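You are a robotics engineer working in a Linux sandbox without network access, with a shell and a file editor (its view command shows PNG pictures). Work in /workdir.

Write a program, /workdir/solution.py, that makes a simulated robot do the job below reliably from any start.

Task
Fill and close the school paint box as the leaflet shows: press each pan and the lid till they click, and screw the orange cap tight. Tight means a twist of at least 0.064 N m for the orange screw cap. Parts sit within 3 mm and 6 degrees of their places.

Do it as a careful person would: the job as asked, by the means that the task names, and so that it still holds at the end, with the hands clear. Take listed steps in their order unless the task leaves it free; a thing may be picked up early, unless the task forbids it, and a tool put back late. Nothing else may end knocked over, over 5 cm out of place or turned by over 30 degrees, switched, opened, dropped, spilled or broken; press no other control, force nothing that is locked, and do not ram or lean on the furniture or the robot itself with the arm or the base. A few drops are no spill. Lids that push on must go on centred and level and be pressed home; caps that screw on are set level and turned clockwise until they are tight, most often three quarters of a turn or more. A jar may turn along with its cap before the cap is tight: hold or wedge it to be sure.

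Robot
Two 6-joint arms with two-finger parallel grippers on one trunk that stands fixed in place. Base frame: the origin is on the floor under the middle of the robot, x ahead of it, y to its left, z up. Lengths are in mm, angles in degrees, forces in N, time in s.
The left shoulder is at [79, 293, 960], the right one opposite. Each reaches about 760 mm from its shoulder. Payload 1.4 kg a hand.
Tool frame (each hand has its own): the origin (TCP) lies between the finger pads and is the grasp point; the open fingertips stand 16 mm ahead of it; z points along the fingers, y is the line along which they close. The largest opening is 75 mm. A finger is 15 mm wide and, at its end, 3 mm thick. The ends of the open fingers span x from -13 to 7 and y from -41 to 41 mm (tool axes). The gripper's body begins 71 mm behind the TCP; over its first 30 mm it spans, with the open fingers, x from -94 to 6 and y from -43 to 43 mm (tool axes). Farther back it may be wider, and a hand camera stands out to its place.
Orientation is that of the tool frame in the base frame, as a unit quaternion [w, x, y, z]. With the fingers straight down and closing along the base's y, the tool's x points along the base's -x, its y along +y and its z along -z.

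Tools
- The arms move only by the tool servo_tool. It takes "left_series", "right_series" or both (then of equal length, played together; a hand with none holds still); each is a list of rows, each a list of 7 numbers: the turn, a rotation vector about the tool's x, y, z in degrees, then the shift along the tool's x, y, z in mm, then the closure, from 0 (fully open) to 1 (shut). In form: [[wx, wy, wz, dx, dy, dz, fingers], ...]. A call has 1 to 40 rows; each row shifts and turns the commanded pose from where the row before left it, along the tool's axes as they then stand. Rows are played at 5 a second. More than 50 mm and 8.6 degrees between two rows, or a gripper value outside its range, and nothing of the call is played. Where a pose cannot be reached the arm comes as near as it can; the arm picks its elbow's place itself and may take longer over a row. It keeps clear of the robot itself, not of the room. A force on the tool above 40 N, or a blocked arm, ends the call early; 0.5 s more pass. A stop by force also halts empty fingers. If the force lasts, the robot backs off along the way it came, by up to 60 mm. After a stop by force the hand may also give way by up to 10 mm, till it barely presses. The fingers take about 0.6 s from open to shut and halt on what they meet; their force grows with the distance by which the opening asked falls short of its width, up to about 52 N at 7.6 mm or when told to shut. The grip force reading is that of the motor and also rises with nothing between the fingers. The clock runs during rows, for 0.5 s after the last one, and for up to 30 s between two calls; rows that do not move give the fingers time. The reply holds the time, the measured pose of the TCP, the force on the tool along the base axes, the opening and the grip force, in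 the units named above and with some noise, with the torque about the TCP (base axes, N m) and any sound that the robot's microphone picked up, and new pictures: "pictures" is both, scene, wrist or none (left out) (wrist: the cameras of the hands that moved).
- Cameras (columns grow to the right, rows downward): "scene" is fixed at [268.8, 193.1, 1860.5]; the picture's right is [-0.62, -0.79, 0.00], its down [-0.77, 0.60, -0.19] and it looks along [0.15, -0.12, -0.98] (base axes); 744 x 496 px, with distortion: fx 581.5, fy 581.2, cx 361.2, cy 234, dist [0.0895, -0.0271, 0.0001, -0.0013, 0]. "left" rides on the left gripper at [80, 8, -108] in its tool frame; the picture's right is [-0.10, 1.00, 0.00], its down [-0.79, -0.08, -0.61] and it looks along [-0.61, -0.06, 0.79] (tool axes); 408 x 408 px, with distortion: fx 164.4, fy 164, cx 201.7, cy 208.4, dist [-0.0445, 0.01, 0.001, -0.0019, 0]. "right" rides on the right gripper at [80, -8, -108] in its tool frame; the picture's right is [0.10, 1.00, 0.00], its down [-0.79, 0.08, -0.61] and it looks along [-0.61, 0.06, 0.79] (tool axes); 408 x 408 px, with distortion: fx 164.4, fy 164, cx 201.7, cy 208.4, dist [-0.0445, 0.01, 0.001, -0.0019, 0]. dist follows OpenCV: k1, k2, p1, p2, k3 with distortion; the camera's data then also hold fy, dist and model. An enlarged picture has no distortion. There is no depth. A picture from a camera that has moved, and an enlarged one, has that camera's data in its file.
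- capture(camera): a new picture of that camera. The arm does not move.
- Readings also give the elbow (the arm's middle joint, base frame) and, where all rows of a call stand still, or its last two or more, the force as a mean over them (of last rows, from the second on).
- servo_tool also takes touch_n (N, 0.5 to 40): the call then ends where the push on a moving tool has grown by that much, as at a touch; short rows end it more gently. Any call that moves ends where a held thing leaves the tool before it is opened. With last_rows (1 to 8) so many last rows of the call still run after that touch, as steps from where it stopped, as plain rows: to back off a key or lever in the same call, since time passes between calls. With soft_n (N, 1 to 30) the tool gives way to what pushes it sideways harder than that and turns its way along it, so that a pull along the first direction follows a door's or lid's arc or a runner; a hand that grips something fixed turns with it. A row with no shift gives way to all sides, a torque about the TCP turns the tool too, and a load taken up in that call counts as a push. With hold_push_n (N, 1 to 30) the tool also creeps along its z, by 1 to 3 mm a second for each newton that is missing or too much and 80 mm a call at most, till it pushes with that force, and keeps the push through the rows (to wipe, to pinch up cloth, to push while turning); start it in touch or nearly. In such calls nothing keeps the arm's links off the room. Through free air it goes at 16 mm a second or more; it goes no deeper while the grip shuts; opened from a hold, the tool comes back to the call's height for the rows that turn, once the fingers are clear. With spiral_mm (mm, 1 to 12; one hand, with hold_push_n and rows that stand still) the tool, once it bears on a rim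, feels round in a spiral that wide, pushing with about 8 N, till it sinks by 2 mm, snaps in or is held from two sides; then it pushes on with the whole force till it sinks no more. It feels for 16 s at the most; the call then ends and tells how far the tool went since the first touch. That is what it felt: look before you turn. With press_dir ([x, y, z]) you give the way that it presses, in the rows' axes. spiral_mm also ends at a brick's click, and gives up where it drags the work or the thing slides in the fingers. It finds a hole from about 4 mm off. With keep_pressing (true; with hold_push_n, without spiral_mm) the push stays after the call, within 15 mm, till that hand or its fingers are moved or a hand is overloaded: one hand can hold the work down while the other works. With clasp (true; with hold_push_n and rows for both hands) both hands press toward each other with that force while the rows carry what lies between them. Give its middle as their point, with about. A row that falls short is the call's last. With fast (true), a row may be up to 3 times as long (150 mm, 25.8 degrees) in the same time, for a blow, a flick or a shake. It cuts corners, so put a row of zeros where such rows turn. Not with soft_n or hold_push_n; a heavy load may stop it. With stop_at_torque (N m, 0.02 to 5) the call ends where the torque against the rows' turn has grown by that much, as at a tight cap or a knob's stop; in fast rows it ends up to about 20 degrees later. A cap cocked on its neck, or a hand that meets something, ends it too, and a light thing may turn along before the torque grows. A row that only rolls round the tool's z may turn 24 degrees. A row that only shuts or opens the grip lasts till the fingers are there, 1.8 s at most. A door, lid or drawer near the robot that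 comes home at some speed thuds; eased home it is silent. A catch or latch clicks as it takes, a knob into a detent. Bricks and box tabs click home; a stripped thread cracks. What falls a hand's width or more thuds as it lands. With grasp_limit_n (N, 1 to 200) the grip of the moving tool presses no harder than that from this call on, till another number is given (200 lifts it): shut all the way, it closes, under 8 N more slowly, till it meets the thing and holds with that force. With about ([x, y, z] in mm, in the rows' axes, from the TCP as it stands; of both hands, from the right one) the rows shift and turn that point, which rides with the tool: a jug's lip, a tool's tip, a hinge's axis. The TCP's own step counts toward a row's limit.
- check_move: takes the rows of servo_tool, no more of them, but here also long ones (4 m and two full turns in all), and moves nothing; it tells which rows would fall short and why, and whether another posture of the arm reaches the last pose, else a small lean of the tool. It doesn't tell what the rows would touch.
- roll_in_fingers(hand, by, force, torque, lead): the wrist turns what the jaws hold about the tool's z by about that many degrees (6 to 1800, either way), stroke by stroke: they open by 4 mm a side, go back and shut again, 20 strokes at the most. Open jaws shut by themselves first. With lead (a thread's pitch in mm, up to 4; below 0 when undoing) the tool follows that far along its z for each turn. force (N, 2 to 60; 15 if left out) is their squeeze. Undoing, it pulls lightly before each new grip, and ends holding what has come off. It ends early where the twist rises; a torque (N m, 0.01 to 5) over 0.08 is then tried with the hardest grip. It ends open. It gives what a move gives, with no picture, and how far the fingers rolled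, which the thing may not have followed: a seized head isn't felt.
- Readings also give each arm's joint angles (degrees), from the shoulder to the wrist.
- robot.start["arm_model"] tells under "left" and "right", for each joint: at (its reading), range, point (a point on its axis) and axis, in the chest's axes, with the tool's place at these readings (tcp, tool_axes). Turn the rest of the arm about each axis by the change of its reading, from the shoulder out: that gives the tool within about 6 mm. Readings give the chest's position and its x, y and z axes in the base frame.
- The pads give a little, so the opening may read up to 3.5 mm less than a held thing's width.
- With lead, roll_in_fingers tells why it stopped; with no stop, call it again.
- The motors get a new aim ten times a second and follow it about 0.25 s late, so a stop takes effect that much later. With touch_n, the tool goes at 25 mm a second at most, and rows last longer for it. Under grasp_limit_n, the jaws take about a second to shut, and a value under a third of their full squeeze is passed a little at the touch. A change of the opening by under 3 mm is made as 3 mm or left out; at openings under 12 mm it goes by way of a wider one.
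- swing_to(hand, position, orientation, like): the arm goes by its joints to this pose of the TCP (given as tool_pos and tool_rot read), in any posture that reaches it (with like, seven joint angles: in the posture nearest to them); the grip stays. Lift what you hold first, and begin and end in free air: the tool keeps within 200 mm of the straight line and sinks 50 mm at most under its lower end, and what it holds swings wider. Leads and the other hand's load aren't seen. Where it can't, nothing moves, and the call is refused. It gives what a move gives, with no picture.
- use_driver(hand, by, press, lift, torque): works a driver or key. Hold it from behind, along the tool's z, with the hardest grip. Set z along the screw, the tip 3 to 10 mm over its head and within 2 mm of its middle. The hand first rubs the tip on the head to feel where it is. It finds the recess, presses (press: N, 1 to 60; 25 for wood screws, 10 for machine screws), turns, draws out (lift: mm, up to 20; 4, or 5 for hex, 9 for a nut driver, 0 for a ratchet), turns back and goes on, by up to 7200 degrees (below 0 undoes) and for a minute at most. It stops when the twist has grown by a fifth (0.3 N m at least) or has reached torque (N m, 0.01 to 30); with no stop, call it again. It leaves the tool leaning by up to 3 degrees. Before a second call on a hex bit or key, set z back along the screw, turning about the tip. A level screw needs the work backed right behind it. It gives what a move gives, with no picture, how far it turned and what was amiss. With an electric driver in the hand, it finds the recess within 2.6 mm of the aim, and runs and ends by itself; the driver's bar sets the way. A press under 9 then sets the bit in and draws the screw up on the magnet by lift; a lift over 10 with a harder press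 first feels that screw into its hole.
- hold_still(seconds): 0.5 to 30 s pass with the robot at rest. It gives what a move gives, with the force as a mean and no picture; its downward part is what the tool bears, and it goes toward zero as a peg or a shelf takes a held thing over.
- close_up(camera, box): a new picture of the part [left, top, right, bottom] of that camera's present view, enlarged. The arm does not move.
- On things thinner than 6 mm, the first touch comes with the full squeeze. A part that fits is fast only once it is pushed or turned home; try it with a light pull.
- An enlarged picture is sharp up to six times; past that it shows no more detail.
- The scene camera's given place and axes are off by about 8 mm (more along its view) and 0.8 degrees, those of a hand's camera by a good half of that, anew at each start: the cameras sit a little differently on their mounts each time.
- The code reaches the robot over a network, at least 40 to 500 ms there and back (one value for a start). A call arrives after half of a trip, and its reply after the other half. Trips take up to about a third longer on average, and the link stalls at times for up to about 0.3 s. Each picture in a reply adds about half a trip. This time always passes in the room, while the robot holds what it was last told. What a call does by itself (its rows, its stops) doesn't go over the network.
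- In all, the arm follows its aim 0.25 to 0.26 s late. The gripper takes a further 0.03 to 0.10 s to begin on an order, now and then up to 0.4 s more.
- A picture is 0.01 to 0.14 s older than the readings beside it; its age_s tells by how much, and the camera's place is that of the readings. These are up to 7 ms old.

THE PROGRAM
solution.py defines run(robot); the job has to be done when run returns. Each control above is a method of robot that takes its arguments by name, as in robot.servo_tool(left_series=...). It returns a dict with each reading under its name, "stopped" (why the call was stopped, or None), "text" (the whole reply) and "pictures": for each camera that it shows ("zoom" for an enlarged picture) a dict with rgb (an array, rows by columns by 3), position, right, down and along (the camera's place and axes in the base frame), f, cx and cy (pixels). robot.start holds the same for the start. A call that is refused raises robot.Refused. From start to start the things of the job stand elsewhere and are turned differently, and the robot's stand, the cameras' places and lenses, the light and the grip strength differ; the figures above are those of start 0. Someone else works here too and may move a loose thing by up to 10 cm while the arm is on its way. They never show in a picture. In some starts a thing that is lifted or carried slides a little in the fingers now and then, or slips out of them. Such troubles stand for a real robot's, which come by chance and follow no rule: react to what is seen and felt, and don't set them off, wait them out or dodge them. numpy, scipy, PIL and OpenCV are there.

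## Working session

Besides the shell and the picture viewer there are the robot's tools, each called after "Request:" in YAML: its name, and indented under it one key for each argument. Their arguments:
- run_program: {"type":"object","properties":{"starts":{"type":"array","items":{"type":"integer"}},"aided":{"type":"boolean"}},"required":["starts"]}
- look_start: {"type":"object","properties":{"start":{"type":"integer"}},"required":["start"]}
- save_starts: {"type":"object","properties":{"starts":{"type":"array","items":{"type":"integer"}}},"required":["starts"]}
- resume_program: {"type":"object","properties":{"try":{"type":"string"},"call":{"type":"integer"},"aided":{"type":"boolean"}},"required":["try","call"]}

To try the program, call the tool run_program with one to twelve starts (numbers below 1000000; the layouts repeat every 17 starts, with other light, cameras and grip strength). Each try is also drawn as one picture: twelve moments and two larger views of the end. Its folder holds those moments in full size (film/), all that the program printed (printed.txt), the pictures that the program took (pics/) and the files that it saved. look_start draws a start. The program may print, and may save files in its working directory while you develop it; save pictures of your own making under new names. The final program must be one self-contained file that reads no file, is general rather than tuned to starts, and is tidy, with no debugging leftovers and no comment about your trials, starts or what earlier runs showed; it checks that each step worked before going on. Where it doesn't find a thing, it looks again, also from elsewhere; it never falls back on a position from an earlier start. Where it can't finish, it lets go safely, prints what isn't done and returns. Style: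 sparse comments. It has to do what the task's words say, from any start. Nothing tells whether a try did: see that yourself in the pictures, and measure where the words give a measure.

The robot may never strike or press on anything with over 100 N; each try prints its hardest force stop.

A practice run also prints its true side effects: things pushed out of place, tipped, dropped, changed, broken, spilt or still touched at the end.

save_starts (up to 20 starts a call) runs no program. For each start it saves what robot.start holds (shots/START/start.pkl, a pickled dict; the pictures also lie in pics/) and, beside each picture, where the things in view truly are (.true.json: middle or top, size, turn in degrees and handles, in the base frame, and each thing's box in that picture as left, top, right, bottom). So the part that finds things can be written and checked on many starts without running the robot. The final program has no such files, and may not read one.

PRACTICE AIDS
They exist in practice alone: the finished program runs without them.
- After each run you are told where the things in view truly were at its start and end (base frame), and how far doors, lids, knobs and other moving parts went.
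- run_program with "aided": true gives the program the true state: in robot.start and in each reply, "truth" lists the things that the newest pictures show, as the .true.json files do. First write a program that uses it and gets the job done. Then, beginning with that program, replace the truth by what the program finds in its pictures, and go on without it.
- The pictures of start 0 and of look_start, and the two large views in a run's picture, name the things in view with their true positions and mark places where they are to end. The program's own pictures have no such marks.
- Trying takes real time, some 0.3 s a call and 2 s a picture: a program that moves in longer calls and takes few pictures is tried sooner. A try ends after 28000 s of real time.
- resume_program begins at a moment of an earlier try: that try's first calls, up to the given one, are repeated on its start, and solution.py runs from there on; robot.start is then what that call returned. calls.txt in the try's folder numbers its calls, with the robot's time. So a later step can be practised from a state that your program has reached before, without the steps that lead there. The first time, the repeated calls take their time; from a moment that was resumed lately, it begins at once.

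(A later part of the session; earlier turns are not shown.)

```bash
cd /workdir && cat dev/e7.py && cat dev/dbg.py && cat src/15_calib.py src/25_hand.py && sed -n 1,138p src/10_geom.py
```

```text
import re,sys,collections,numpy as np
S=collections.defaultdict(list)
for run in sys.argv[1:]:
    tilt=None; blocks=0; snap=False; step=''
    for l in open(run+'/trace.txt'):
        if '=====' in l: step=l.split('=====')[1].split('cpu')[0].strip()
        m=re.search(r'bring insert .* tilt (\d+)',l)
        if m: tilt=int(m[1]); kind='lid' if step=='lid' else 'pan'
        if ' poke ' in l and '!!' not in l and 'SETBACK' not in l: kind='poke'
        if "'press'" in l:
            blocks+='blocked' in l; snap|='snap' in l
        if 'pressed clicks' in l:
            F=re.findall(r'-?\d+\.\d*',l.split('clicks')[1])
            S[kind,0 if kind=='poke' else round(tilt/7.5)*7.5].append((snap,blocks,float(F[2]))); blocks=0; snap=False
for k in sorted(S):
    a=np.array(S[k]); free=a[(a[:,1]==0)&(a[:,0]>0),2]
    print(k,len(a),'clicked',int(a[:,0].sum()),'blocked',int((a[:,1]>0).sum()),'blocked+click',int(((a[:,1]>0)&(a[:,0]>0)).sum()),'F',np.quantile(free,[0,.1,.5,.9,1]).round(1) if len(free) else '')
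import pickle,time,inspect as _insp,traceback
np.set_printoptions(precision=1,suppress=True,linewidth=200)
LOG=[]; OUT=open('trace.txt','w',buffering=1); JOB=[None]; CALLS=[0]; BRIEF=[]
def dg(s): return np.r_[s[:3],s[3:]/DEG]
def now(): return max(a.reply['time'] for a in JOB[0].bench.arms) if JOB[0] else 0
def P(*a): print(f'[{now():.0f}|{len(LOG)-1}]',*a,file=OUT)
def B(*a): P('**',*a); BRIEF.append((f'[{now():.0f}] '+' '.join(map(str,a)))[:700 if 'Error' in str(a) else 110])
def tl(T): return round(np.arccos(np.clip(-T[2,2],-1,1))/DEG)
def wrap(owner,name,before=None,after=None):
    f=getattr(owner,name) if not isinstance(owner,dict) else owner[name]
    def g(*a,**k):
        if before: before(*a,**k)
        r=f(*a,**k)
        if after: after(r,*a,**k)
        return r
    if isinstance(owner,dict): owner[name]=g
    else: setattr(owner,name,g)
def callers():
    f=_insp.currentframe(); o=[]
    while f:
        if f.f_code.co_name not in('g','callers','<lambda>','_look','_play','_sb'): o.append(f.f_code.co_name)
        f=f.f_back
    return o
def _v(r,self,pic,cam): self.jpg=cv2.imencode('.jpg',pic['rgb'][...,::-1],[1,95,cv2.IMWRITE_JPEG_SAMPLING_FACTOR,cv2.IMWRITE_JPEG_SAMPLING_FACTOR_444])[1]
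wrap(View,'__init__',after=_v)
def _look(v,self,*a,**k):
    v.log=dict(tag='<'.join(callers()[:2]),jpg=v.jpg,bgr=True,f=v.f,centre=v.centre,cam=v.cam,tool=v.tool,opening=v.opening,hand=self.hand,q=v.q,time=self.reply['time'],truth=self.truth); LOG.append(v.log)
wrap(Arm,'look',after=_look)
def _track(f,shape,v,place,*a,**k):
    if 'check_hold' in v.log['tag']: P('   slid?',round(f.share,2),f.count,dg(gap(place,f.pose))); return
    v.log.update(uv=v.pixels(shape.edges(v,f.pose).placed(f.pose).points)[0].astype('f4'),share=f.share,shape=shape.name,start=place,pose=f.pose,fcam=v.cam)
    P('   track',v.log['tag'],round(f.share,2),f.count,dg(gap(place,f.pose)),'open',v.opening)
wrap(globals(),'track',after=_track)
def _ch0(s,part,*a): part.was=part.hold
def _ch(r,s,part,*a):
    v=s.views[-1]; m=unhidden(part.shape,s.bench.terrain(),True); f=Fit(m,[v],part.hold,sigmas(.001,.001),(.7,))
    v.log.update(uv=v.pixels(m(v,part.hold).placed(part.hold).points)[0].astype('f4'),share=f.share,shape=part.shape.name,start=part.was,pose=part.hold,first=part.first_hold,fcam=v.cam)
    P('   hold',v.log['tag'][11:],round(f.share,2),f.count,len(s.views),dg(gap(part.was,part.hold)),'open',v.opening)
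wrap(Job,'check_hold',before=_ch0,after=_ch)
TRUTH={}
def _listen(r,s,reply):
    for t in reply.get('truth') or []: TRUTH[t['name']]=t
    s.truth=reply.get('truth')
wrap(Arm,'listen',after=_listen)
def _box(ok,self,v,edges,learn=True):
    v.log.update(uv=v.pixels(edges.points)[0].astype('f4'),share=v.fit.share,ok=ok,learn=learn,fcam=v.cam,info=v.fit.info)
    P('   box',self.hand[0],ok,round(v.fit.share,2),v.fit.count,dg(gap(np.eye(4),v.fit.pose)))
wrap(Arm,'find_box',after=_box)
def _seat(f,shape,terrain,views,place):
    for v in views: v.log.update(uv=v.pixels(unhidden(shape,terrain)(v,f.pose).placed(f.pose).points)[0].astype('f4'),share=f.share,shape=shape.name,start=place,pose=f.pose,fcam=v.cam)
    P('   seat',shape.name,len(views),round(f.share,2),f.count,dg(gap(place,f.pose)))
wrap(globals(),'seat_fit',after=_seat)
wrap(Bench,'look_in_box',after=lambda r,s,part:P('  in_box',r,part.spot,part.pose[2,:3]*100))
wrap(Job,'poke',before=lambda s,part,step:B(' poke',step.name))
def _id(r,views,point):
    for k,v in enumerate(views):
        v.log.update(spot=point)
        if r: T=r[1].seen_by(v,k); v.log.update(uv=v.pixels(r[0].edges(v,T).placed(T).points)[0].astype('f4'),share=r[1].share,shape=r[0].name,pose=r[1].pose)
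    P('  identify',point,r and (r[0].name,round(r[1].share,2),r[1].pose[:3,3],180-tl(r[1].pose)))
wrap(globals(),'identify',after=_id)
def _note(r,self,reply):
    ex=[l[:170] for l in reply['text'].split('\n') if l and not l.startswith(('time','left_','right_','chest','left joints','right joints'))]
    if JOB[0] and (reply.get('stopped') or any('heard' in e or 'reach' in e for e in ex)): (P if all('snap' in e or 'torque' in e or ('blocked' in e and 'press' in callers()) or 'stops so far' in e for e in ex) else B)('  !!',self.hand,callers()[2:5],ex)
wrap(Arm,'note',after=_note)
def FM(a): return np.array(a.reply[a.hand+'_wrist_force']),np.array(a.reply[a.hand+'_moment'])*100
wrap(Job,'__init__',after=lambda r,s,robot:JOB.__setitem__(0,s))
STEP=[0]
wrap(Job,'fit_in',before=lambda s,step,*a:(STEP.__setitem__(0,step.name),P('=====',step.name,'cpu',round(time.process_time()),MEM())))
wrap(Plan,'first_grasp',after=lambda r,s,place,*a:P('plan',r.arm.hand,'at',place[:3,3],'w',r.width,'tilt',tl(r.place@r.grasp),'cost',round(r.cost,1),'g',r.grasp[:3,3],'askew',round(norm(log(r.hold@r.grasp))/DEG),'margin',round(r.arm.room(r.place@r.grasp)[1])))
wrap(Job,'take',after=lambda r,s,part,*a:B('replan') if not r else P(' taken',part.holder.opening,'paint',part.paints and (np.median(part.paints,0)*100).round()))
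wrap(Job,'bring',before=lambda s,part,place:P(' bring',callers()[0],place[:3,3],'tilt',tl(place@inv(part.hold)),'up',place[2,:3]))
wrap(Job,'insert',after=lambda r,s,part,plan,step,goal:(P if r else B)(' inserted',step.name,r,dg(gap(goal,part.pose))))
def _off(r,s,part,place,*a,**k):
    LOG[-1].update(part=moved(place,-r),hold=part.hold,vtool=LOG[-1].get('fcam',LOG[-1]['cam'])@inv(part.holder.cal.mount()),step=STEP[0]); P('  offset',callers()[1],dg(r),'F',FM(part.holder)[0])
wrap(Job,'offset',after=_off)
wrap(Arm,'press',after=lambda r,a,*x:P('  pressed clicks',sum(a.clicks),*FM(a)))
wrap(Arm,'let_go',before=lambda a,o,*x:P('  let_go',o,*FM(a),'at',a.tool[:3,3],'yaw',round(np.arctan2(-a.tool[0,1],a.tool[1,1])/DEG),'w',a.opening))
wrap(Bench,'look_again',before=lambda s,part:P(' look_again',part.shape.name,part.spot))
wrap(Bench,'scan',before=lambda s,pts,*a:P(' scan',len(pts),[x.name for x in s.missing()]))
wrap(Job,'stroke_for',after=lambda r,s,cap,*a:P(' stroke',r[0].hand,len(r[1]),tl(r[1][0]),r[1][0][:3,3]))
wrap(Job,'turn_cap',after=lambda r,s,a,*x:P('  turned',r,a.opening,*FM(a)))
def _sb(self,*a): Exception.__init__(self,*a); B('SETBACK',STEP[0],str(a[0])[:60],*callers()[1:4])
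Setback.__init__=_sb
def save(**kw): pickle.dump(LOG,open('log.pkl','wb'))
_co=Job.carry_out
def _co2(s):
    try: _co(s)
    except (Failure,Setback): raise
    except Exception: B(traceback.format_exc()[-700:]); raise
Job.carry_out=_co2
_run=run
def run(robot):
    try: _run(robot)
    except Exception: B(traceback.format_exc()[-700:])
    finally:
        save(); print('\n'.join(BRIEF[:8])); print('done',len(JOB[0].done),'cpu',round(time.process_time()),'clicks',sum(JOB[0].bench.clicks),'mem',MEM())
def _sv(r,b):
    if not hasattr(b,'dumped'):
        b.dumped=1; pickle.dump(dict(parts=[(p.shape.name,p.pose,p.paints) for p in b.parts],cal=[(a.cal.box,a.cal.seat,a.cal.values) for a in b.arms]),open('parts.pkl','wb'))
wrap(Bench,'survey',after=_sv)


# ---------------------------------------------------------------- self-calibration

class Calibration:
    """Where an arm's tool and camera truly are in the box's frame, learnt from what the camera sees.

    The unknowns are the box's pose, the joints' offsets, their sag and the camera's seat.
    For fine work in one posture, a patch takes up what they leave unexplained.
    """

    SPREAD = np.r_[sigmas((30, 30, 15), (0.3, 0.3, 2)), np.multiply((0.4, 0.5, 0.5, 3, 3, 3), DEG),
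                   np.multiply((0, 0.05, 0.05, 0.1, 0.1, 0), DEG / 100) + 1e-9, sigmas(4, 0.6)]
    DROOP = np.multiply((0, -0.45, 0.5, 0, 0, 0), DEG)
    SAG = np.multiply((0, 0.17, -0.1, 0.52, 0.61, 0), DEG / 100)
    LEAN = np.multiply((0, 0, 0, 0, 0.6, 0), DEG)
    PLAY = sigmas(0.8, 0.13)

    def __init__(self, hand, box, seat):
        self.hand, self.box, self.seat = hand, box, seat
        self.values, self.spread = np.zeros(24), np.diag(self.SPREAD ** 2)
        self.sightings, self.seat_info = [], np.zeros((6, 6))
        self.seat_sum, self.patch = np.zeros(6), np.eye(4)

    def slack(self, q, values):
        tool, axes, points = chain(self.hand, q)
        weight = apply(tool, [[-40.0, 0, -100]])
        lever = (np.cross(weight - points, -Z) * axes).sum(-1)
        return self.DROOP + values[6:12] + (self.SAG + values[12:18]) * lever

    @staticmethod
    def give(values):
        return 3.5 * abs(values[9]) / DEG

    def base(self, values):
        return self.patch @ inv(moved(self.box, self.LEAN + values[:6]))

    def tool(self, q, values=None):
        values = self.values if values is None else values
        return self.base(values) @ chain(self.hand, q + self.slack(q, values), self.give(values))[0]

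    def mount(self, values=None):
        return moved(self.seat, (self.values if values is None else values)[18:])

    def camera(self, q, values=None):
        return self.tool(q, values) @ self.mount(values)

    def joints(self, tool):
        """The joint readings at which the tool truly has this pose, and how much farther the arm may stretch."""
        give = self.give(self.values)
        q, stretch = joints(self.hand, inv(self.base(self.values)) @ tool, give, FULL_STRETCH - max(5, give / 2))
        return q - self.slack(q, self.values), FULL_STRETCH - max(12, 0.8 * give) - stretch

    def slopes(self, q):
        here = self.camera(q)
        return np.stack([gap(here, self.camera(q, self.values + 1e-5 * e)) / 1e-5 for e in np.eye(24)], -1)

    def doubt(self, q):
        """Covariance of the camera's pose at these joint readings."""
        slopes = self.slopes(q)
        return slopes @ self.spread @ slopes.T + np.diag(self.PLAY ** 2)

    def pin(self, q, camera):
        patch = camera @ inv(self.camera(q)) @ self.patch
        self.patch = pose(exp(log(patch)), patch[:3, 3])

    def unpin(self):
        self.patch = np.eye(4)

    def add_camera(self, q, camera, info):
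        self.sightings.append((q, camera, np.linalg.solve(np.eye(6) + info * self.PLAY ** 2, info)))
        self.solve()

    def add_mount(self, mount, info):
        self.seat_info = self.seat_info + info
        self.seat_sum = self.seat_sum + info @ gap(self.seat, mount)
        self.solve()

    def solve(self):
        self.unpin()
        for _ in range(2 if len(self.sightings) < 8 else 1):
            info, pull = np.diag(self.SPREAD ** -2.0), -self.values / self.SPREAD ** 2
            info[18:, 18:] += self.seat_info
            pull[18:] += self.seat_sum - self.seat_info @ self.values[18:]
            if self.sightings:
                q, seen, trust = map(np.array, zip(*self.sightings))
                slopes, miss = self.slopes(q), gap(self.camera(q), seen)
                if len(q) > 4:
                    trust = trust / (1 + np.einsum("ni,nij,nj->n", miss, trust, miss) / 30)[:, None, None]
                info += np.einsum("nia,nij,njb->ab", slopes, trust, slopes, optimize=True)
                pull += np.einsum("nia,nij,nj->a", slopes, trust, miss)
            scale = np.outer(self.SPREAD, self.SPREAD)
            self.spread = np.linalg.inv(info * scale) * scale
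            self.values = self.values + self.spread @ pull


def carry_over(frm, to):
    """Turns a small step of a rigid thing, given at one point, into its step at another point."""
    out = np.eye(6)
    out[:3, 3:] = np.cross(np.eye(3), to - frm).T
    return out


# ---------------------------------------------------------------- the gripper's shape

OPEN, TIP = 75.0, 16.0
# Cross-sections of a finger in tool axes: z, least x, greatest x, thickness.
FINGER = np.array([[16, -4.3, 5, 3.3], [9, -11.1, 5.5, 4.3], [2, -17.1, 6, 5.1], [-8, -23.8, 6.7, 6.3],
                   [-22, -32.2, 7.5, 9], [-35, -60, 8, 14], [-57, -96, 8, 21]])


def finger_sections(opening):
    """Corner points of both fingers: side, section, corner, xyz."""
    return np.array([[corners((x0, side * opening / 2, z), (x1, side * (opening / 2 + thick), z))[::2]
                      for z, x0, x1, thick in FINGER] for side in (-1, 1)])


def finger_outline(opening):
    """The open fingers' outline as their own camera sees it."""
    lines = []
    for side, finger in zip((-1, 1), finger_sections(opening)):
        back, front = finger[:5, 0], finger[:4, 3]
        lines += [Edges.line(a, b, Z - X, -1, 2.5) for a, b in zip(back, back[1:])]
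        lines += [Edges.line(a, b, side * Y, -1, 1.5) for a, b in zip(front, front[1:])]
        lines += [Edges.line(finger[0, 2], finger[0, 0], Z, -1, 1.8), Edges.line(finger[0, 2], finger[0, 3], Z, -1, 1)]
    return Edges.join(lines)


def hand_points(opening):
    """Points all over the side of the hand that comes near things: fingers, body, camera and wrist."""
    sections = finger_sections(opening)
    levels = np.r_[16:2:-3.5, 2:-22:-6, -22:-58:-11.6]
    shares = np.interp(-levels, -FINGER[:, 0], np.arange(len(FINGER)))
    low, part = np.minimum(shares.astype(int), len(FINGER) - 2), shares[:, None, None]
    rings = sections[:, low] * (1 - part + low[:, None, None]) + sections[:, low + 1] * (part - low[:, None, None])
    flanks = (rings[:, :, :2] + rings[:, :, 2:]) / 2
    body = list(itertools.product((-96, -70, -44, -18, 8), (-46, -28, -9, 9, 28, 46), (-66,)))
    body += list(itertools.product((-96, -44, 8), (-46, 46), (-105, -165)))
    camera = list(itertools.product((30, 55, 78, 101), (-20, -7, 7, 20), (-99,)))
    camera += list(itertools.product((101,), (-20, 0, 20), (-124,)))
    return np.r_[rings.reshape(-1, 3), flanks.reshape(-1, 3), body, camera]


# ---------------------------------------------------------------- geometry

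def unit(v):
    v = np.asarray(v, float)
    return v / np.maximum(np.linalg.norm(v, axis=-1, keepdims=True), 1e-12)


def pose(rot=None, pos=(0, 0, 0)):
    rot, pos = np.eye(3) if rot is None else np.asarray(rot), np.asarray(pos, float)
    out = np.zeros(np.broadcast_shapes(rot.shape[:-2], pos.shape[:-1]) + (4, 4))
    out[..., :3, :3], out[..., :3, 3], out[..., 3, 3] = rot, pos, 1
    return out


def rot(axis, angle):
    """Rotation matrices about one axis, by angles in radians."""
    k = np.cross(np.eye(3), unit(axis))
    a = np.asarray(angle, float)[..., None, None]
    return np.eye(3) + np.sin(a) * k + (1 - np.cos(a)) * (k @ k)


def exp(vec):
    return cv2.Rodrigues(np.asarray(vec, float))[0]


def log(mat):
    return Rotation.from_matrix(mat[..., :3, :3]).as_rotvec()


def inv(t):
    r = np.swapaxes(t[..., :3, :3], -1, -2)
    return pose(r, -(r @ t[..., :3, 3:])[..., 0])


def apply(t, pts):
    return np.asarray(pts, float) @ np.swapaxes(t[..., :3, :3], -1, -2) + t[..., None, :3, 3]


def moved(t, step):
    """The pose shifted by step[:3] and turned about its own origin by step[3:], in outer axes."""
    step = np.r_[step, np.zeros(6 - len(step))]
    return pose(exp(step[3:]) @ t[:3, :3], t[:3, 3] + step[:3])


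def raised(t, height):
    return moved(t, height * Z)


def gap(a, b):
    """The step that moves pose a to pose b."""
    turn = b[..., :3, :3] @ np.swapaxes(a[..., :3, :3], -1, -2)
    return np.concatenate([b[..., :3, 3] - a[..., :3, 3], log(turn)], -1)


def norm(v):
    return np.linalg.norm(v, axis=-1)


def sigmas(mm, degrees):
    return np.r_[np.broadcast_to(mm, 3), np.broadcast_to(degrees, 3) * DEG]


def batches(items, size):
    return [items[first:first + size] for first in range(0, len(items), size)]


def corners(lo, hi):
    return np.array(list(itertools.product(*zip(lo, hi))), float)


# ---------------------------------------------------------------- arm kinematics

DOWN = np.diag([-1.0, 1.0, -1.0])
UPPER_ARM, FOREARM, ELBOW_BEND, WRIST = 264.0, np.hypot(245, 60), np.arctan2(60, 245), 74.0
FULL_STRETCH = UPPER_ARM + FOREARM + 1
TOOL_OFFSET = np.array([44.0, 0, 166.3])


def arm_root(hand):
    return np.array([60.0, 300.0 * SIDE[hand], 960.0])


def facing(yaw, tilt):
    """Fingers down, then leaned forward by tilt and turned by yaw (degrees)."""
    return rot(Z, np.multiply(yaw, DEG)) @ rot(Y, np.multiply(tilt, -DEG)) @ DOWN


def chain(hand, q, give=0.0):
    """Tool pose in the base frame, with each joint's axis and a point on it.

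    Near full stretch the wrist falls short of what the joints say, the more so the greater give is.
    """
    q = np.moveaxis(np.asarray(q, float), -1, 0)
    spin = rot(Z, q[0])
    out, across = spin[..., 0], spin[..., 1]

    def link(length, from_up):
        return length * (np.sin(from_up)[..., None] * out + np.cos(from_up)[..., None] * Z)

    shoulder = arm_root(hand) + 20 * out
    elbow = shoulder + link(UPPER_ARM, q[1])
    span = elbow + link(FOREARM, q[1] + q[2] - ELBOW_BEND) - shoulder
    wrist = shoulder + span - unit(span) * give ** 2 / 4 / (FULL_STRETCH - norm(span))[..., None]
    centre = wrist + link(WRIST, q[1] + q[2] + q[3])
    pitched = spin @ rot(Y, q[1] + q[2] + q[3] - np.pi)
    turn = pitched @ rot(X, q[4]) @ DOWN @ rot(Z, q[5])
    axes = np.stack([Z + 0 * out, across, across, across, pitched[..., 0], turn[..., 2]], -2)
    points = np.stack([shoulder - 20 * out, shoulder, elbow, wrist, centre, centre], -2)
    return pose(turn, centre + turn @ TOOL_OFFSET), axes, points


def jacobian(hand, q):
    tool, axes, points = chain(hand, q)
    lever = np.cross(axes, tool[..., None, :3, 3] - points)
    return np.swapaxes(np.concatenate([lever, axes], -1), -1, -2)


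def joints(hand, tool, give=0.0, most=FULL_STRETCH):
    """Joint angles for tool poses in the base frame, up to a most stretch, and the stretch that the poses need."""
    turn = tool[..., :3, :3]
    w = tool[..., :3, 3] - turn @ TOOL_OFFSET - arm_root(hand)
    spin = np.arctan2(w[..., 1], w[..., 0])
    local = rot(Z, -spin) @ turn
    pitch = np.arctan2(local[..., 0, 2], -local[..., 2, 2])
    sway = np.arcsin(np.clip(local[..., 1, 2], -1, 1))
    ahead = np.cos(pitch)[..., None] * local[..., 0, :] + np.sin(pitch)[..., None] * local[..., 2, :]
    roll = np.arctan2(ahead[..., 1], -ahead[..., 0])
    r = np.hypot(w[..., 0], w[..., 1]) - 20 - WRIST * np.sin(pitch)
    h = w[..., 2] + WRIST * np.cos(pitch)
    spare = FULL_STRETCH - np.hypot(r, h)
    stretch = FULL_STRETCH - (spare + np.sign(spare) * np.sqrt(np.maximum(spare ** 2 - give ** 2, 0))) / 2
    span = np.minimum(stretch, most)
    bend = np.arccos(np.clip((span ** 2 - UPPER_ARM ** 2 - FOREARM ** 2) / (2 * UPPER_ARM * FOREARM), -1, 1))
    lift = np.arctan2(r, h) - np.arctan2(FOREARM * np.sin(bend), UPPER_ARM + FOREARM * np.cos(bend))
    elbow = bend + ELBOW_BEND
    return np.stack([spin, lift, elbow, np.pi - lift - elbow - pitch, sway, roll], -1), stretch
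```

```bash
cd /workdir && ls runs | tail -40 && python dev/e7.py runs/040* | tail -40
```

```text
036_start183
036_start184
036_start185
037_start173
038_start186
038_start187
038_start188
038_start190
038_start191
038_start192
038_start193
038_start194
038_start195
038_start196
038_start197
038_start200
039_start204
039_start205
039_start206
039_start207
039_start208
039_start209
039_start210
039_start211
039_start215
039_start216
039_start217
039_start219
040_start207
040_start212
040_start213
040_start214
040_start217
040_start218
040_start220
040_start224
040_start232
040_start234
040_start241
040_start258
('lid', 7.5) 1 clicked 1 blocked 0 blocked+click 0 F [18.3 18.3 18.3 18.3 18.3]
('lid', 30.0) 4 clicked 4 blocked 0 blocked+click 0 F [12.7 14.5 18.9 20.5 21. ]
('lid', 37.5) 7 clicked 7 blocked 5 blocked+click 5 F [11.6 11.8 12.5 13.2 13.4]
('pan', 0.0) 9 clicked 9 blocked 0 blocked+click 0 F [13.8 14.  15.5 19.7 20.8]
('pan', 7.5) 6 clicked 6 blocked 0 blocked+click 0 F [14.2 14.2 15.7 19.  19.4]
('pan', 15.0) 22 clicked 20 blocked 0 blocked+click 0 F [13.6 14.4 15.2 19.8 20.4]
('pan', 22.5) 25 clicked 23 blocked 1 blocked+click 0 F [10.9 13.7 15.6 21.  21.8]
('pan', 30.0) 26 clicked 22 blocked 5 blocked+click 2 F [13.4 13.9 15.1 21.  22.1]
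('pan', 37.5) 39 clicked 32 blocked 19 blocked+click 12 F [12.4 13.4 14.6 15.6 21.5]
('pan', 45.0) 20 clicked 16 blocked 17 blocked+click 13 F [13.5 14.1 16.7 17.  17.1]
('poke', 0) 20 clicked 17 blocked 9 blocked+click 6 F [12.6 12.8 14.2 17.5 20. ]
```

```bash
cd /workdir && grep -h -B3 -A1 'pressed clicks' runs/040_start218/trace.txt runs/040_start207/trace.txt | grep -v 'box [lr] \|hold ' | cut -c1-230 | head -120
```

```text
[405|96]   offset feel_in [-1.2  0.2 -1.  -0.2  0.3  0.1] F [-3.8  0.7 -1. ]
[409|96]   !! left ['follow', 'press', 'insert'] ['heard: snap']
[409|96]   pressed clicks 1 [ 1.3  0.1 10.9] [-7.  8. -7.]
[409|96]   let_go 32.0 [ 1.3  0.1 10.9] [-7.  8. -7.] at [31.1 94.5 23. ] yaw -1 w 20.8
--
[607|136]   offset feel_in [ 0.2 -0.3 -1.5  0.1  0.1 -0.1] F [-1.4 -0.3  0.6]
[613|136]   !! left ['follow', 'press', 'insert'] ['stops so far: 1', 'stopped in row 3 (left hand): the arm was blocked (hand on something outside); the commanded pose is now the measured one']
[616|136]   !! left ['follow', 'press', 'insert'] ['heard: snap', 'stops so far: 2', 'stopped in row 7 (left hand): the arm was blocked (hand on something outside); the commanded pose is now the measured one']
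[616|136]   pressed clicks 2 [-7.2  4.2  1. ] [ 5. -1.  7.]
[616|136]   let_go 25.5 [-7.2  4.2  1. ] [ 5. -1.  7.] at [35.2 65.8 26.7] yaw -1 w 20.8
--
[669|152]   offset feel_in [-0.5  0.3 -1.2  0.1  0.4  0.1] F [ 1.2 -0.3  2.2]
[676|152]   !! left ['follow', 'press', 'insert'] ['stops so far: 3', 'stopped in row 3 (left hand): the arm was blocked (hand on something outside); the commanded pose is now the measured one']
[678|152]   !! left ['follow', 'press', 'insert'] ['stops so far: 4', 'stopped in row 7 (left hand): the arm was blocked (hand on something outside); the commanded pose is now the measured one']
[678|152]   pressed clicks 2 [-7.8  5.2  1.3] [-3. -9. -1.]
[678|152]   let_go 25.5 [-7.8  5.2  1.3] [-3. -9. -1.] at [35.2 37.8 27.5] yaw 0 w 20.8
--
[684|152] **  poke orange pan
[698|153]   !! left ['follow', 'press', 'poke'] ['heard: snap', 'stops so far: 4']
[698|153]   pressed clicks 3 [-0.5  0.2 14.1] [ 1.  6. -1.]
[702|153] ===== red pan cpu 30 [184, 176]
--
[857|185]   offset feel_in [-0.2 -0.1 -1.4  0.1  0.1  0. ] F [-0.1  0.4  2.4]
[864|185]   !! left ['follow', 'press', 'insert'] ['stops so far: 5', 'stopped in row 4 (left hand): the arm was blocked (hand on something outside); the commanded pose is now the measured one']
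[866|185]   !! left ['follow', 'press', 'insert'] ['stops so far: 6', 'stopped in row 7 (left hand): the arm was blocked (hand on something outside); the commanded pose is now the measured one']
[866|185]   pressed clicks 3 [-7.8  6.   1.8] [ -1. -10.   4.]
[866|185]   let_go 25.5 [-7.8  6.   1.8] [ -1. -10.   4.] at [35.8  9.7 27.1] yaw 0 w 20.8
--
[887|186]   !! left ['follow', 'press', 'poke'] ['stops so far: 7', 'stopped in row 3 (left hand): the arm was blocked; the commanded pose is now the measured one']
[890|186]   !! left ['follow', 'press', 'poke'] ['stops so far: 8', 'stopped in row 7 (left hand): the arm was blocked; the commanded pose is now the measured one']
[890|186]   pressed clicks 3 [-7.9  3.6  1.2] [4. 1. 3.]
[893|186] ** SETBACK red pan the part does not click advance persist fit_in
--
[968|213]   !! left ['follow', 'press', 'insert'] ['stops so far: 9', 'stopped in row 4 (left hand): the arm was blocked (hand on something outside); the commanded pose is now the measured one']
[971|213]   !! left ['follow', 'press', 'insert'] ['stops so far: 10', 'stopped in row 7 (left hand): the arm was blocked (hand on something outside); the commanded pose is now the measured one']
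[974|213]   !! left ['follow', 'press', 'insert'] ['stops so far: 11', 'stopped in row 8 (left hand): the arm was blocked (hand on something outside); the commanded pose is now the measured one']
[974|213]   pressed clicks 3 [-9.9  5.6  7.5] [-6.  7.  7.]
[974|213]   let_go 25.5 [-9.9  5.6  7.5] [-6.  7.  7.] at [32.3  8.7 25.2] yaw -1 w 20.8
--
[997|214]   !! left ['follow', 'press', 'poke'] ['stops so far: 12', 'stopped in row 3 (left hand): the arm was blocked; the commanded pose is now the measured one']
[999|214]   !! left ['follow', 'press', 'poke'] ['stops so far: 13', 'stopped in row 7 (left hand): the arm was blocked; the commanded pose is now the measured one']
[999|214]   pressed clicks 3 [-7.4  3.7  1.9] [ 8. -2.  1.]
[1002|214] ** SETBACK red pan the part does not click advance persist fit_in
--
[1116|242]   offset feel_in [-0.3 -0.2 -1.4  0.   0.1  0. ] F [-3.   1.5  2.9]
[1120|242]   !! left ['follow', 'press', 'insert'] ['heard: snap', 'stops so far: 13']
[1120|242]   pressed clicks 4 [ 2.  -1.6 14.3] [ 7. 20.  1.]
[1120|242]   let_go 25.5 [ 2.  -1.6 14.3] [ 7. 20.  1.] at [34.1 12.  20.7] yaw -1 w 20.8
--
[1187|257]   !! right ['follow', 'press', 'insert'] ['stops so far: 14', 'stopped in row 4 (right hand): the arm was blocked; the commanded pose is now the measured one']
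[1189|257]   !! right ['follow', 'press', 'insert'] ['stops so far: 15', 'stopped in row 6 (right hand): the arm was blocked (hand on something outside); the commanded pose is now the measured one']
[1192|257]   !! right ['follow', 'press', 'insert'] ['heard: snap', 'stops so far: 16', 'stopped in row 8 (right hand): the arm was blocked (hand on something outside); the commanded pose is now the measured one']
[1192|257]   pressed clicks 5 [-7.7 -6.6  4.2] [  7.  12. -12.]
[1192|257]   let_go 32.0 [-7.7 -6.6  4.2] [  7.  12. -12.] at [ 35.1 -13.3  25.3] yaw 1 w 20.8
--
[1303|280]   offset feel_in [-0.6  0.2 -1.2 -0.1  0.   0.2] F [1.5 2.  1.6]
[1310|280]   !! right ['follow', 'press', 'insert'] ['heard: snap', 'stops so far: 17', 'stopped in row 4 (right hand): the arm was blocked; the commanded pose is now the measured one']
[1310|280]   pressed clicks 6 [-10.4  -6.3   1.4] [ -7.   5. -13.]
[1310|280]   let_go 32.0 [-10.4  -6.3   1.4] [ -7.   5. -13.] at [ 33.3 -42.7  26.3] yaw 1 w 20.8
--
[1418|303]   offset feel_in [-0.1  0.1 -2.   0.2  0.2 -0. ] F [2.8 0.2 1.7]
[1424|303]   !! left ['follow', 'press', 'insert'] ['heard: snap', 'stops so far: 17']
[1424|303]   pressed clicks 7 [ 1.7 -0.2 18.6] [ 8. 19. -5.]
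[1424|303]   let_go 39.0 [ 1.7 -0.2 18.6] [ 8. 19. -5.] at [-18.2  98.4  24. ] yaw 90 w 31.0
--
[1534|327]   offset feel_in [-0.4 -0.  -1.6  0.3  0.1  0.1] F [-0.1 -0.1  2. ]
[1540|327]   !! left ['follow', 'press', 'insert'] ['heard: snap', 'stops so far: 17']
[1540|327]   pressed clicks 8 [ 0.1  0.1 19.4] [12. 12. -4.]
[1540|327]   let_go 42.0 [ 0.1  0.1 19.4] [12. 12. -4.] at [-17.9  70.7  23. ] yaw 90 w 31.0
--
[1643|350]   offset feel_in [-0.4  0.2 -0.9  0.1  0.1  0.2] F [5.4 0.  1.4]
[1649|350]   !! left ['follow', 'press', 'insert'] ['heard: snap', 'stops so far: 17']
[1649|350]   pressed clicks 9 [ 0.4 -0.5 18.3] [-14.  25.  -7.]
[1649|350]   let_go 42.0 [ 0.4 -0.5 18.3] [-14.  25.  -7.] at [-18.   43.6  21. ] yaw 90 w 31.0
--
[1763|375]   offset feel_in [-0.3  0.3 -0.9  0.1 -0.2 -0. ] F [-0.1  0.4  4.1]
[1768|375]   !! left ['follow', 'press', 'insert'] ['heard: snap', 'stops so far: 17']
[1768|375]   pressed clicks 10 [ 0.6  1.3 19.2] [-2.  6.  2.]
[1768|375]   let_go 42.0 [ 0.6  1.3 19.2] [-2.  6.  2.] at [-18.1  17.3  21.6] yaw 89 w 31.0
--
[1836|392]   offset feel_in [-0.5 -0.3 -1.2 -0.1  0.2  0. ] F [-0.5  0.4  1.4]
[1842|392]   !! right ['follow', 'press', 'insert'] ['heard: snap', 'stops so far: 18', 'stopped in row 3 (right hand): the arm was blocked; the commanded pose is now the measured one']
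[1842|392]   pressed clicks 11 [-5.5 -1.7 -0.1] [-12.  -4.   1.]
[1842|392]   let_go 42.0 [-5.5 -1.7 -0.1] [-12.  -4.   1.] at [-16.  -19.   25.7] yaw 90 w 31.0
--
[1902|410]   offset feel_in [-0.1 -0.1 -1.3 -0.1  0.5  0.1] F [ 0.5 -0.2  1.9]
[1906|410]   !! right ['follow', 'press', 'insert'] ['heard: snap', 'stops so far: 18']
[1906|410]   pressed clicks 12 [ 2.   0.4 14.1] [-13.  13.  -2.]
[1906|410]   let_go 32.0 [ 2.   0.4 14.1] [-13.  13.  -2.] at [-23.9 -42.   21.5] yaw 0 w 20.8
--
[2790|573]   offset feel_in [-0.6  0.1  0.1 -0.2 -0.5  0. ] F [-1.2 -0.2 -0.3]
[2797|573]   !! left ['follow', 'press', 'insert'] ['heard: snap', 'stops so far: 18']
[2797|573]   pressed clicks 13 [ 1.7 -2.1 18.6] [26. 15.  9.]
[2797|573]   let_go 70.0 [ 1.7 -2.1 18.6] [26. 15.  9.] at [-12.5  -2.4  56.1] yaw 0 w 59.2
--
[335|100]   offset feel_in [-0.7 -0.1 -1.1 -0.1  0.3 -0.2] F [-0.5 -0.3  2.8]
[338|100]   !! left ['follow', 'press', 'insert'] ['heard: snap']
[338|100]   pressed clicks 1 [-0.2  0.1 15.5] [ -3. -13.  -4.]
[338|100]   let_go 29.0 [-0.2  0.1 15.5] [ -3. -13.  -4.] at [31.1 95.7 23.3] yaw 0 w 20.8
--
[417|118]   offset feel_in [-0.5 -0.2 -1.3 -0.1  0.   0.1] F [-1.1 -0.3  1.3]
[420|118]   !! left ['follow', 'press', 'insert'] ['heard: snap']
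[420|118]   pressed clicks 2 [-2.2  0.5 14.3] [-6. -9. -5.]
[420|118]   let_go 25.5 [-2.2  0.5 14.3] [-6. -9. -5.] at [33.  68.3 23. ] yaw -1 w 20.8
--
[471|137]   offset feel_in [-0.4 -0.3 -1.4 -0.   0.1 -0.1] F [-1.  -0.2  0.1]
[475|137]   !! right ['follow', 'press', 'insert'] ['heard: snap', 'stops so far: 1', 'stopped in row 4 (right hand): the arm was blocked; the commanded pose is now the measured one']
[475|137]   pressed clicks 3 [-5.4 -3.2  0.3] [ 6.  4. -1.]
[475|137]   let_go 25.5 [-5.4 -3.2  0.3] [ 6.  4. -1.] at [37.3 40.6 28.2] yaw 0 w 20.8
--
[519|152]   !! right ['follow', 'press', 'insert'] ['stops so far: 2', 'stopped in row 4 (right hand): the arm was blocked (hand on something outside); the commanded pose is now the measured one']
[521|152]   !! right ['follow', 'press', 'insert'] ['stops so far: 3', 'stopped in row 7 (right hand): the arm was blocked (hand on something outside); the commanded pose is now the measured one']
[523|152]   !! right ['follow', 'press', 'insert'] ['stops so far: 4', 'stopped in row 8 (right hand): the arm was blocked (hand on something outside); the commanded pose is now the measured one']
[523|152]   pressed clicks 3 [-7.9 -5.7  2.2] [ 2. -9. -6.]
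[523|152]   let_go 32.0 [-7.9 -5.7  2.2] [ 2. -9. -6.] at [33.7 14.1 25.9] yaw 1 w 20.8
--
[541|153]   !! right ['follow', 'press', 'poke'] ['stops so far: 5', 'stopped in row 4 (right hand): the arm was blocked; the commanded pose is now the measured one']
[543|153]   !! right ['follow', 'press', 'poke'] ['stops so far: 6', 'stopped in row 7 (right hand): the arm was blocked; the commanded pose is now the measured one']
[545|153]   !! right ['follow', 'press', 'poke'] ['stops so far: 7', 'stopped in row 8 (right hand): the arm was blocked; the commanded pose is now the measured one']
[545|153]   pressed clicks 3 [-7.6 -3.7  2. ] [-3. -1.  1.]
```

```bash
cd /workdir && cat src/55_grasp.py src/57_steps.py src/58_plan.py src/30_box.py
```

```text
# ---------------------------------------------------------------- ways to hold a part

PAD = np.array([(x, 0, z) for z in np.arange(TIP - 0.5, 3, -1.0) for x in np.arange(-16, 6, 1.0)
                if np.interp(-z, -FINGER[:, 0], FINGER[:, 1]) < x < 5])
NIP = np.array([0, 0, TIP - 4.5])
TURN_STEP = 7.5
YAWS, TILTS = np.arange(-180, 180, 15), np.arange(-37.5, 53, TURN_STEP)
RESTS = turned_up(np.r_[np.eye(3), -np.eye(3)], 15)  # row 6 * yaw + face


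def tightness(clearance):
    return np.where(clearance > 1, 2 * np.exp(-(np.maximum(clearance, 1) - 1) / 1.5), np.inf)


def settling(shape, up):
    """For directions in a part's frame that point up: the face that ends on top, and a cost for the fall onto it."""
    reach = np.sort(abs(up) / shape.half, -1)
    axis = (abs(up) / shape.half).argmax(-1)
    face = axis + 3 * (np.take_along_axis(up, axis[..., None], -1)[..., 0] < 0)
    slope, tall = reach[..., 1] / reach[..., 2], shape.half[axis] / shape.half.min()
    gentle = (slope < 0.56) & (tall < 2.7) & (abs(up) @ shape.half < shape.half[axis] + 12.5)
    return face, np.where(gentle, 3 * slope + 0.5 * (tall - 1), np.inf), slope < 0.01


class Grasps:
    """Tool poses in a part's frame that pinch its body, with the width held and a cost for a poor hold.

    The stances are the pairs of a grasp and a tilt of the hand with which the part can be put on flat ground.
    """

    def __init__(self, shape):
        rows = [row for face in shape.pieces[0].faces() for row in self.pinches(shape, *face)]
        self.tools, self.widths, self.costs = map(np.array, zip(*rows))
        self.kinds = np.array([np.argmax(angle_between(RESTS, rest, shape.turns) < DEG) for rest in RESTS], np.uint8)
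        hands, holds = facing(0, TILTS), inv(self.tools)
        turns = hands @ holds[:, None, :3, :3]
        face, fall, level = settling(shape, turns[..., 2, :])
        hull = np.concatenate(shape.hulls)
        lowest = np.concatenate([(apply(some, hull) @ hands[:, 2].T).min(1) for some in batches(holds, 300)])
        cost = fall + tightness((hand_points(30) @ hands[:, 2].T).min(0) - lowest)
        self.grasp, self.tilt = pairs = np.nonzero(np.isfinite(cost))
        self.stance_costs, self.level = cost[pairs].astype(np.float32), level[pairs]
        faces, nearest = face[pairs], np.zeros(len(self.grasp), int)
        for k in range(6):
            nearest[faces == k] = k + 6 * np.einsum("pij,rij->pr", turns[pairs][faces == k], RESTS[k::6]).argmax(1)
        self.rests = self.kinds[(nearest + 6 * YAWS[:, None] // 15) % len(RESTS)]

    @staticmethod
    def pinches(shape, axis, width, flat):
        close, u, v = np.roll(np.eye(3), -axis, 0)
        spots = [0 * X] + [way * k for way in (u, v, -u, -v) for k in abs(way) @ flat - np.arange(-1, 8, 1.5) if k > 1]
        sides = (1,) if (shape.turns @ close @ close).min() < -0.99 else (1, -1)
        hand = hand_points(width)
        for side, angle in itertools.product(sides, np.arange(0, 360, TURN_STEP) * DEG):
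            ahead = rot(close, angle) @ u
            turn = np.c_[np.cross(side * close, ahead), side * close, ahead]
            for spot in spots + [-ahead * k for k in (-3, 2, 5, 8, 11)]:
                pad = (PAD - NIP) @ turn.T + spot
                touch = np.clip((flat - abs(pad)).min(1) / 2 + 0.5, 0, 1)
                middle = touch @ pad / max(touch.sum(), 1)
                cost = 3 * max(0, 1 - touch.sum() / min(90, 2 * (flat @ u) * (flat @ v))) + norm(middle[:2]) / 8
                if cost < 2.6:
                    tool = pose(turn, shape.pieces[0].centre + spot - turn @ NIP)
                    points = apply(tool, hand)
                    if not any((abs(points - piece.centre) < piece.half + (1, 1, 3)).all(1).any() for piece in shape.solids[1:]):
                        yield tool, width, cost


grasps_of = functools.cache(Grasps)


def way_out(tool):
    """The direction nearest to straight up in which the open fingers can leave a part."""
    closing = tool[..., :3, 1]
    return unit(Z - closing * closing[..., 2:])


def backed(tool, distance):
    return pose(tool[..., :3, :3], tool[..., :3, 3] + distance * way_out(tool))


def strain(arm, tools, widths, terrain, gaps, spare=0.0):
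    """The cost of having the tool at these poses: infinite if out of reach or if the hand does not fit in.

    The hand has to fit with the jaws opened past the widths by each of the gaps but the last, which is only wished for.
    """
    layout = tools.shape[:-2]
    tools, widths = tools.reshape(-1, 4, 4), np.broadcast_to(widths, layout).ravel()
    cost = np.full(len(tools), np.inf)
    for width in np.unique(widths):
        hands = [hand_points(min(width + extra, OPEN)) for extra in gaps]
        for some in batches(np.flatnonzero((widths == width) & (tools[:, 2, 2] < -0.5)), 500):
            margin = arm.room(tools[some])[1] - spare
            some, margin = some[margin > 0], margin[margin > 0]
            *needed, wished = (terrain.clearance(apply(tools[some], hand)) for hand in hands)
            cost[some] = (tightness(np.min(needed, 0)) + np.minimum(tightness(wished) / 2, 1.2) + 2 * np.exp(-margin / 5)
                          + 2 * (1 + tools[some, 2, 2]) + 4 * abs(tools[some, 2, 1]))
    return cost.reshape(layout)


# ---------------------------------------------------------------- the leaflet's steps

# goal: the part's pose in the box; depth: how far it goes into its place; grip: the squeeze that it is held with.
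Step = collections.namedtuple("Step", "name shape goal depth grip")
ACROSS = rot(Z, np.pi / 2)
STEPS = [Step(colour + " pan", PAN, pose(ACROSS, (x, y, 12.5)), 5, 40)
         for colour, (x, y) in zip(PAINTS, itertools.product(PAN_ROWS, PAN_COLUMNS))]
STEPS += [Step("water well", WELL, pose(None, (39, -88, 16.5)), 9.2, 25),
          Step("cap", CAP, pose(None, (39, -88, 30)), 6.5, 15),
          Step("brush", BRUSH, pose(rot(X, -np.pi / 2), (BRUSH_LINE, 28, 16.4)), 8, 15),
          Step("eraser", ERASER, pose(ACROSS, (-51, -88, 11.4)), 5, 15),
          Step("dabber", DABBER, pose(ACROSS, (-9, -88, 13)), 6, 8),
          Step("lid", LID, pose(None, (0, 0, 26.3)), 3.3, 50)]
CLICKING = (PAN, LID)


# ---------------------------------------------------------------- planning transfers

TRANSFER = 3.5  # the cost of picking a part up once more
# place: the part's pose; grasp: the tool's pose in its frame; hold: its pose in tool axes once it is pinched.
Pick = collections.namedtuple("Pick", "cost arm place grasp hold width")


def slant(tools, shape=None):
    """The cost of fitting a part in with the hand leaning, when the camera sees the box at a flat angle."""
    return (np.arccos(np.clip(-tools[..., 2, 2], -1, 1)) / DEG / (25 if shape is LID else 30)) ** 3


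def free_spots(terrain, shape, near, most=14):
    """Places on the board with room to put a part down, beginning with those nearest to a point."""
    room = int(norm(np.sort(shape.half)[1:])) + 7
    spots = grid(BOARD[0] + min(room, 85), BOARD[1] - (room, min(room, 85)), 0, 6.0).reshape(-1, 3)
    spots = spots[terrain.widened(room).at(spots) < 1]
    spots, kept = spots[np.argsort(norm(spots - near))], []
    while len(spots) and len(kept) < most:
        kept.append(spots[0])
        spots = spots[norm(spots - spots[0]) > 35 + 4 * len(kept)]
    return np.reshape(kept, (-1, 3))


class Plan:
    """The cheapest chain of transfers that takes a part to its goal.

    On the way the part may be put down on the board, to be turned over or taken up by the other hand.
    togo holds the cost that remains from each free spot and way of resting there.
    """

    def __init__(self, arms, terrain, shape, goal, shunned):
        self.arms, self.shape, self.grasps = arms, shape, grasps_of(shape)
        self.terrain, self.roomy, self.goals = terrain, terrain.widened(3), goal @ pose(shape.turns)
        ground = Terrain(np.maximum(terrain.height, shunned.height))
        self.spots = free_spots(ground, shape, apply(inv(arms[0].cal.box), [(430, 0, 752)])[0])
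        grasps, turns = self.grasps, facing(YAWS[:, None], TILTS)
        tools, spare = self.goals[:, None] @ grasps.tools, 10 if shape is LID else 2
        self.finish = np.array([(strain(arm, tools, grasps.widths, terrain, (1, 7), spare) + slant(tools, shape)).min(0)
                                for arm in arms])
        tools = pose(turns, self.spots[:, None, None] + 16 * Z - turns @ NIP)
        hands = np.stack([strain(arm, tools, grasps.widths.max(), self.roomy, (10, 16), 6) for arm in arms], 1).astype(np.float32)
        self.togo, level = np.full((len(self.spots), len(RESTS)), np.inf, np.float32), grasps.level
        for _ in range(4):
            put = np.full((len(arms), len(grasps.grasp)), np.inf)
            for hand, togo in zip(hands, self.togo):
                put = np.minimum(put, (hand[..., grasps.tilt] + togo[grasps.rests]).min(1))
            self.onward = self.best_for_grasps(put + grasps.stance_costs)
            held = (np.minimum(self.finish, self.onward) + grasps.costs + TRANSFER)[:, grasps.grasp] + grasps.stance_costs
            for hand, togo in zip(hands, self.togo):
                taken = (hand[..., grasps.tilt[level]] + held[:, None, level].astype(np.float32)).min(0)
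                np.minimum.at(togo, grasps.rests[:, level].ravel(), taken.ravel())

    def best_for_grasps(self, costs):
        best = np.full(self.finish.shape, np.inf)
        for row, values in zip(best, costs):
            np.minimum.at(row, self.grasps.grasp, values)
        return best

    def first_grasp(self, place, direct=True, shun=()):
        """The best way to pick the part up, with less room to spare if need be."""
        later = (np.minimum(self.finish, self.onward) if direct else self.onward) + self.grasps.costs
        for margin in (3, 1, 0):
            pick = self.pick(place, self.terrain.widened(margin), later, shun)
            if np.isfinite(pick.cost):
                return pick
        raise Setback("no hand can take the part to its place")

    def pick(self, place, terrain, later, shun):
        """Where the part is hard to get at, the hand may come in a little askew. It shuns the grasps that failed."""
        grasps, places, options = self.grasps, place @ pose(self.shape.turns), []
        square = places[:, None] @ grasps.tools
        for twist, lean in itertools.product((0, -5, 5, -10, 10), (0, -2.5, 2.5)):
            turns = rot(Z, twist * DEG) @ square[..., :3, :3] @ rot(Y, lean * DEG)
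            tools = pose(turns, square[..., :3, 3] + (square[..., :3, :3] - turns) @ NIP)
            now = np.array([strain(arm, tools, grasps.widths, terrain, (0, 7, 14)) for arm in self.arms])
            costs = now + later[:, None] + abs(twist) / 8
            for arm, failed in shun:
                costs[self.arms.index(arm)] += 0.5 + 2.5 * np.exp(-(norm(turns - failed[:3, :3]).max(-1) / 0.4) ** 2)
            best = side, turn, k = np.unravel_index(costs.argmin(), costs.shape)
            options.append(Pick(costs[best], self.arms[side], places[turn], inv(places[turn]) @ tools[turn, k],
                                inv(grasps.tools[k]), grasps.widths[k]))
            if len(options) == 1 and now[best] < 3.5 and np.isfinite(costs[best]):
                break
        return min(options, key=lambda option: option.cost)

    def to_goal(self, arm, hold, width):
        """The cost of taking the held part to its goal, and its pose there."""
        tools = self.goals @ inv(hold)
        costs = strain(arm, pose(None, Z) @ tools, width, self.terrain, (0, 7), -3) + slant(tools, self.shape)
        return costs.min(), self.goals[costs.argmin()]

    def to_spot(self, part):
        """The cost of going on by way of the board, and the held part's pose as it is put down there."""
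        arm, hold, width = part.holder, part.hold, part.width
        closing = hold[1, :3]
        turns = RESTS[:, None] @ rot(closing, np.arange(-45, 46, TURN_STEP) * DEG)
        face, fall, _ = settling(self.shape, turns[..., 2, :])
        rest, lean = np.nonzero((face == np.arange(len(RESTS))[:, None] % 6) & np.isfinite(fall) & (abs(turns @ closing)[..., 2] < 0.3))
        turns = turns[rest, lean]
        heights = -(turns[:, 2] @ np.concatenate(self.shape.hulls).T).min(1)
        places = pose(turns, self.spots[:, None] + heights[:, None] * Z)
        costs = strain(arm, places @ inv(hold), width, self.roomy, (0, 10, 16), 2) + fall[rest, lean]
        costs += np.minimum(self.togo[:, self.grasps.kinds[rest]], 99)
        if not np.isfinite(costs).any():
            return np.inf, part.pose
        return costs.min(), places[np.unravel_index(costs.argmin(), costs.shape)]


# ---------------------------------------------------------------- the box

PAN_ROWS, PAN_COLUMNS = (42.0, -14.0), 96.0 - 28 * np.arange(6)
PAN_SLOT = (33.0, 23.0)
FRAMES = {"well": ((39.0, -88.0, 13.1), (35.2, 35.2)),
          "dabber": ((-9.0, -88.0, 10.0), (28.0, 38.0)),
          "eraser": ((-51.0, -88.0, 9.0), (20.0, 42.0))}
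BRUSH_LINE = -53.0
POSTS = [((BRUSH_LINE, y, 20.0), (16.0, 3.0)) for y in (107.5, -51.5)] + \
        [((BRUSH_LINE + side * 6.5, y, 19.0), (3.0, 6.0)) for y in (58.0, -2.0) for side in (-1, 1)]


def box_tops():
    """The top faces of the white frames, as (centre, size, 1 for a face or -1 for a hole in it)."""
    tops = [((x, 26.0, 10.0), (39.0, 173.0), 1) for x in PAN_ROWS]
    tops += [((x, y, 10.0), PAN_SLOT, -1) for x in PAN_ROWS for y in PAN_COLUMNS]
    for centre, size in FRAMES.values():
        tops += [(centre, np.add(size, 4), 1), (centre, size, -1)]
    return [(np.array(c), np.array(s), k) for c, s, k in tops + [(c, s, 1) for c, s in POSTS]]


BOX_EDGES = Edges.join([Edges.rectangle(c, s, k, 4.0, 0.5) for c, s, k in box_tops()])
BOX_HALF = np.array([75.0, 120.0])


def over_box(point, margin=0.0):
    return bool((abs(point[:2]) < BOX_HALF + margin).all())


def grid(low, high, height, cell):
    xs, ys = np.meshgrid(np.arange(low[0], high[0], cell), np.arange(low[1], high[1], cell), indexing="ij")
    return np.stack([xs, ys, np.full(xs.shape, height)], -1)


def top_view(view, points):
    """The picture's colours at a grid of points, and where these are in sight."""
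    uv, depth = view.pixels(points)
    return view.sample(view.rgb, uv), (view.sample(view.clear, uv) > 0.99) & (depth > 20)


def box_guesses(view, reach, cell):
    """Likely poses of the box within reach of where it is thought to be, by its blue and white pattern."""
    half = BOX_HALF + 15
    rgb, seen = top_view(view, grid(-half - reach, half + reach, 9, cell))
    if not seen.any():
        return []
    blue = np.clip((rgb[..., 2] - rgb[..., 0]) / (rgb[..., 2] + rgb[..., 0] + 8), 0, 0.5)
    blue = cv2.GaussianBlur(((blue - blue[seen].mean()) * seen).astype(np.float32), (0, 0), 1)
    guesses = []
    for yaw, scale in itertools.product(np.arange(-9, 10, 3) * DEG, (0.93, 1, 1.07)):
        spots = (grid(-half, half, 0, cell) @ rot(Z, yaw))[..., :2] / scale
        pattern = (abs(spots) < BOX_HALF).all(-1).astype(np.float32)
        for centre, size, kind in box_tops():
            pattern[(abs(spots - centre[:2]) < size / 2 + kind).all(-1)] = kind < 0
        pattern = cv2.GaussianBlur(pattern, (0, 0), 2 / cell) - 0.6 * cv2.GaussianBlur(pattern, (0, 0), 12 / cell)
        match = cv2.matchTemplate(blue, (pattern - pattern.mean()) / pattern.std(), cv2.TM_CCORR)
        spot = np.r_[np.multiply(np.unravel_index(match.argmax(), match.shape), cell) - reach, 0]
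        guesses.append((match.max(), pose(rot(Z, yaw), view.eye + (spot - view.eye) / scale)))
    return [guess for _, guess in sorted(guesses, key=lambda g: -g[0])[:5]]
```

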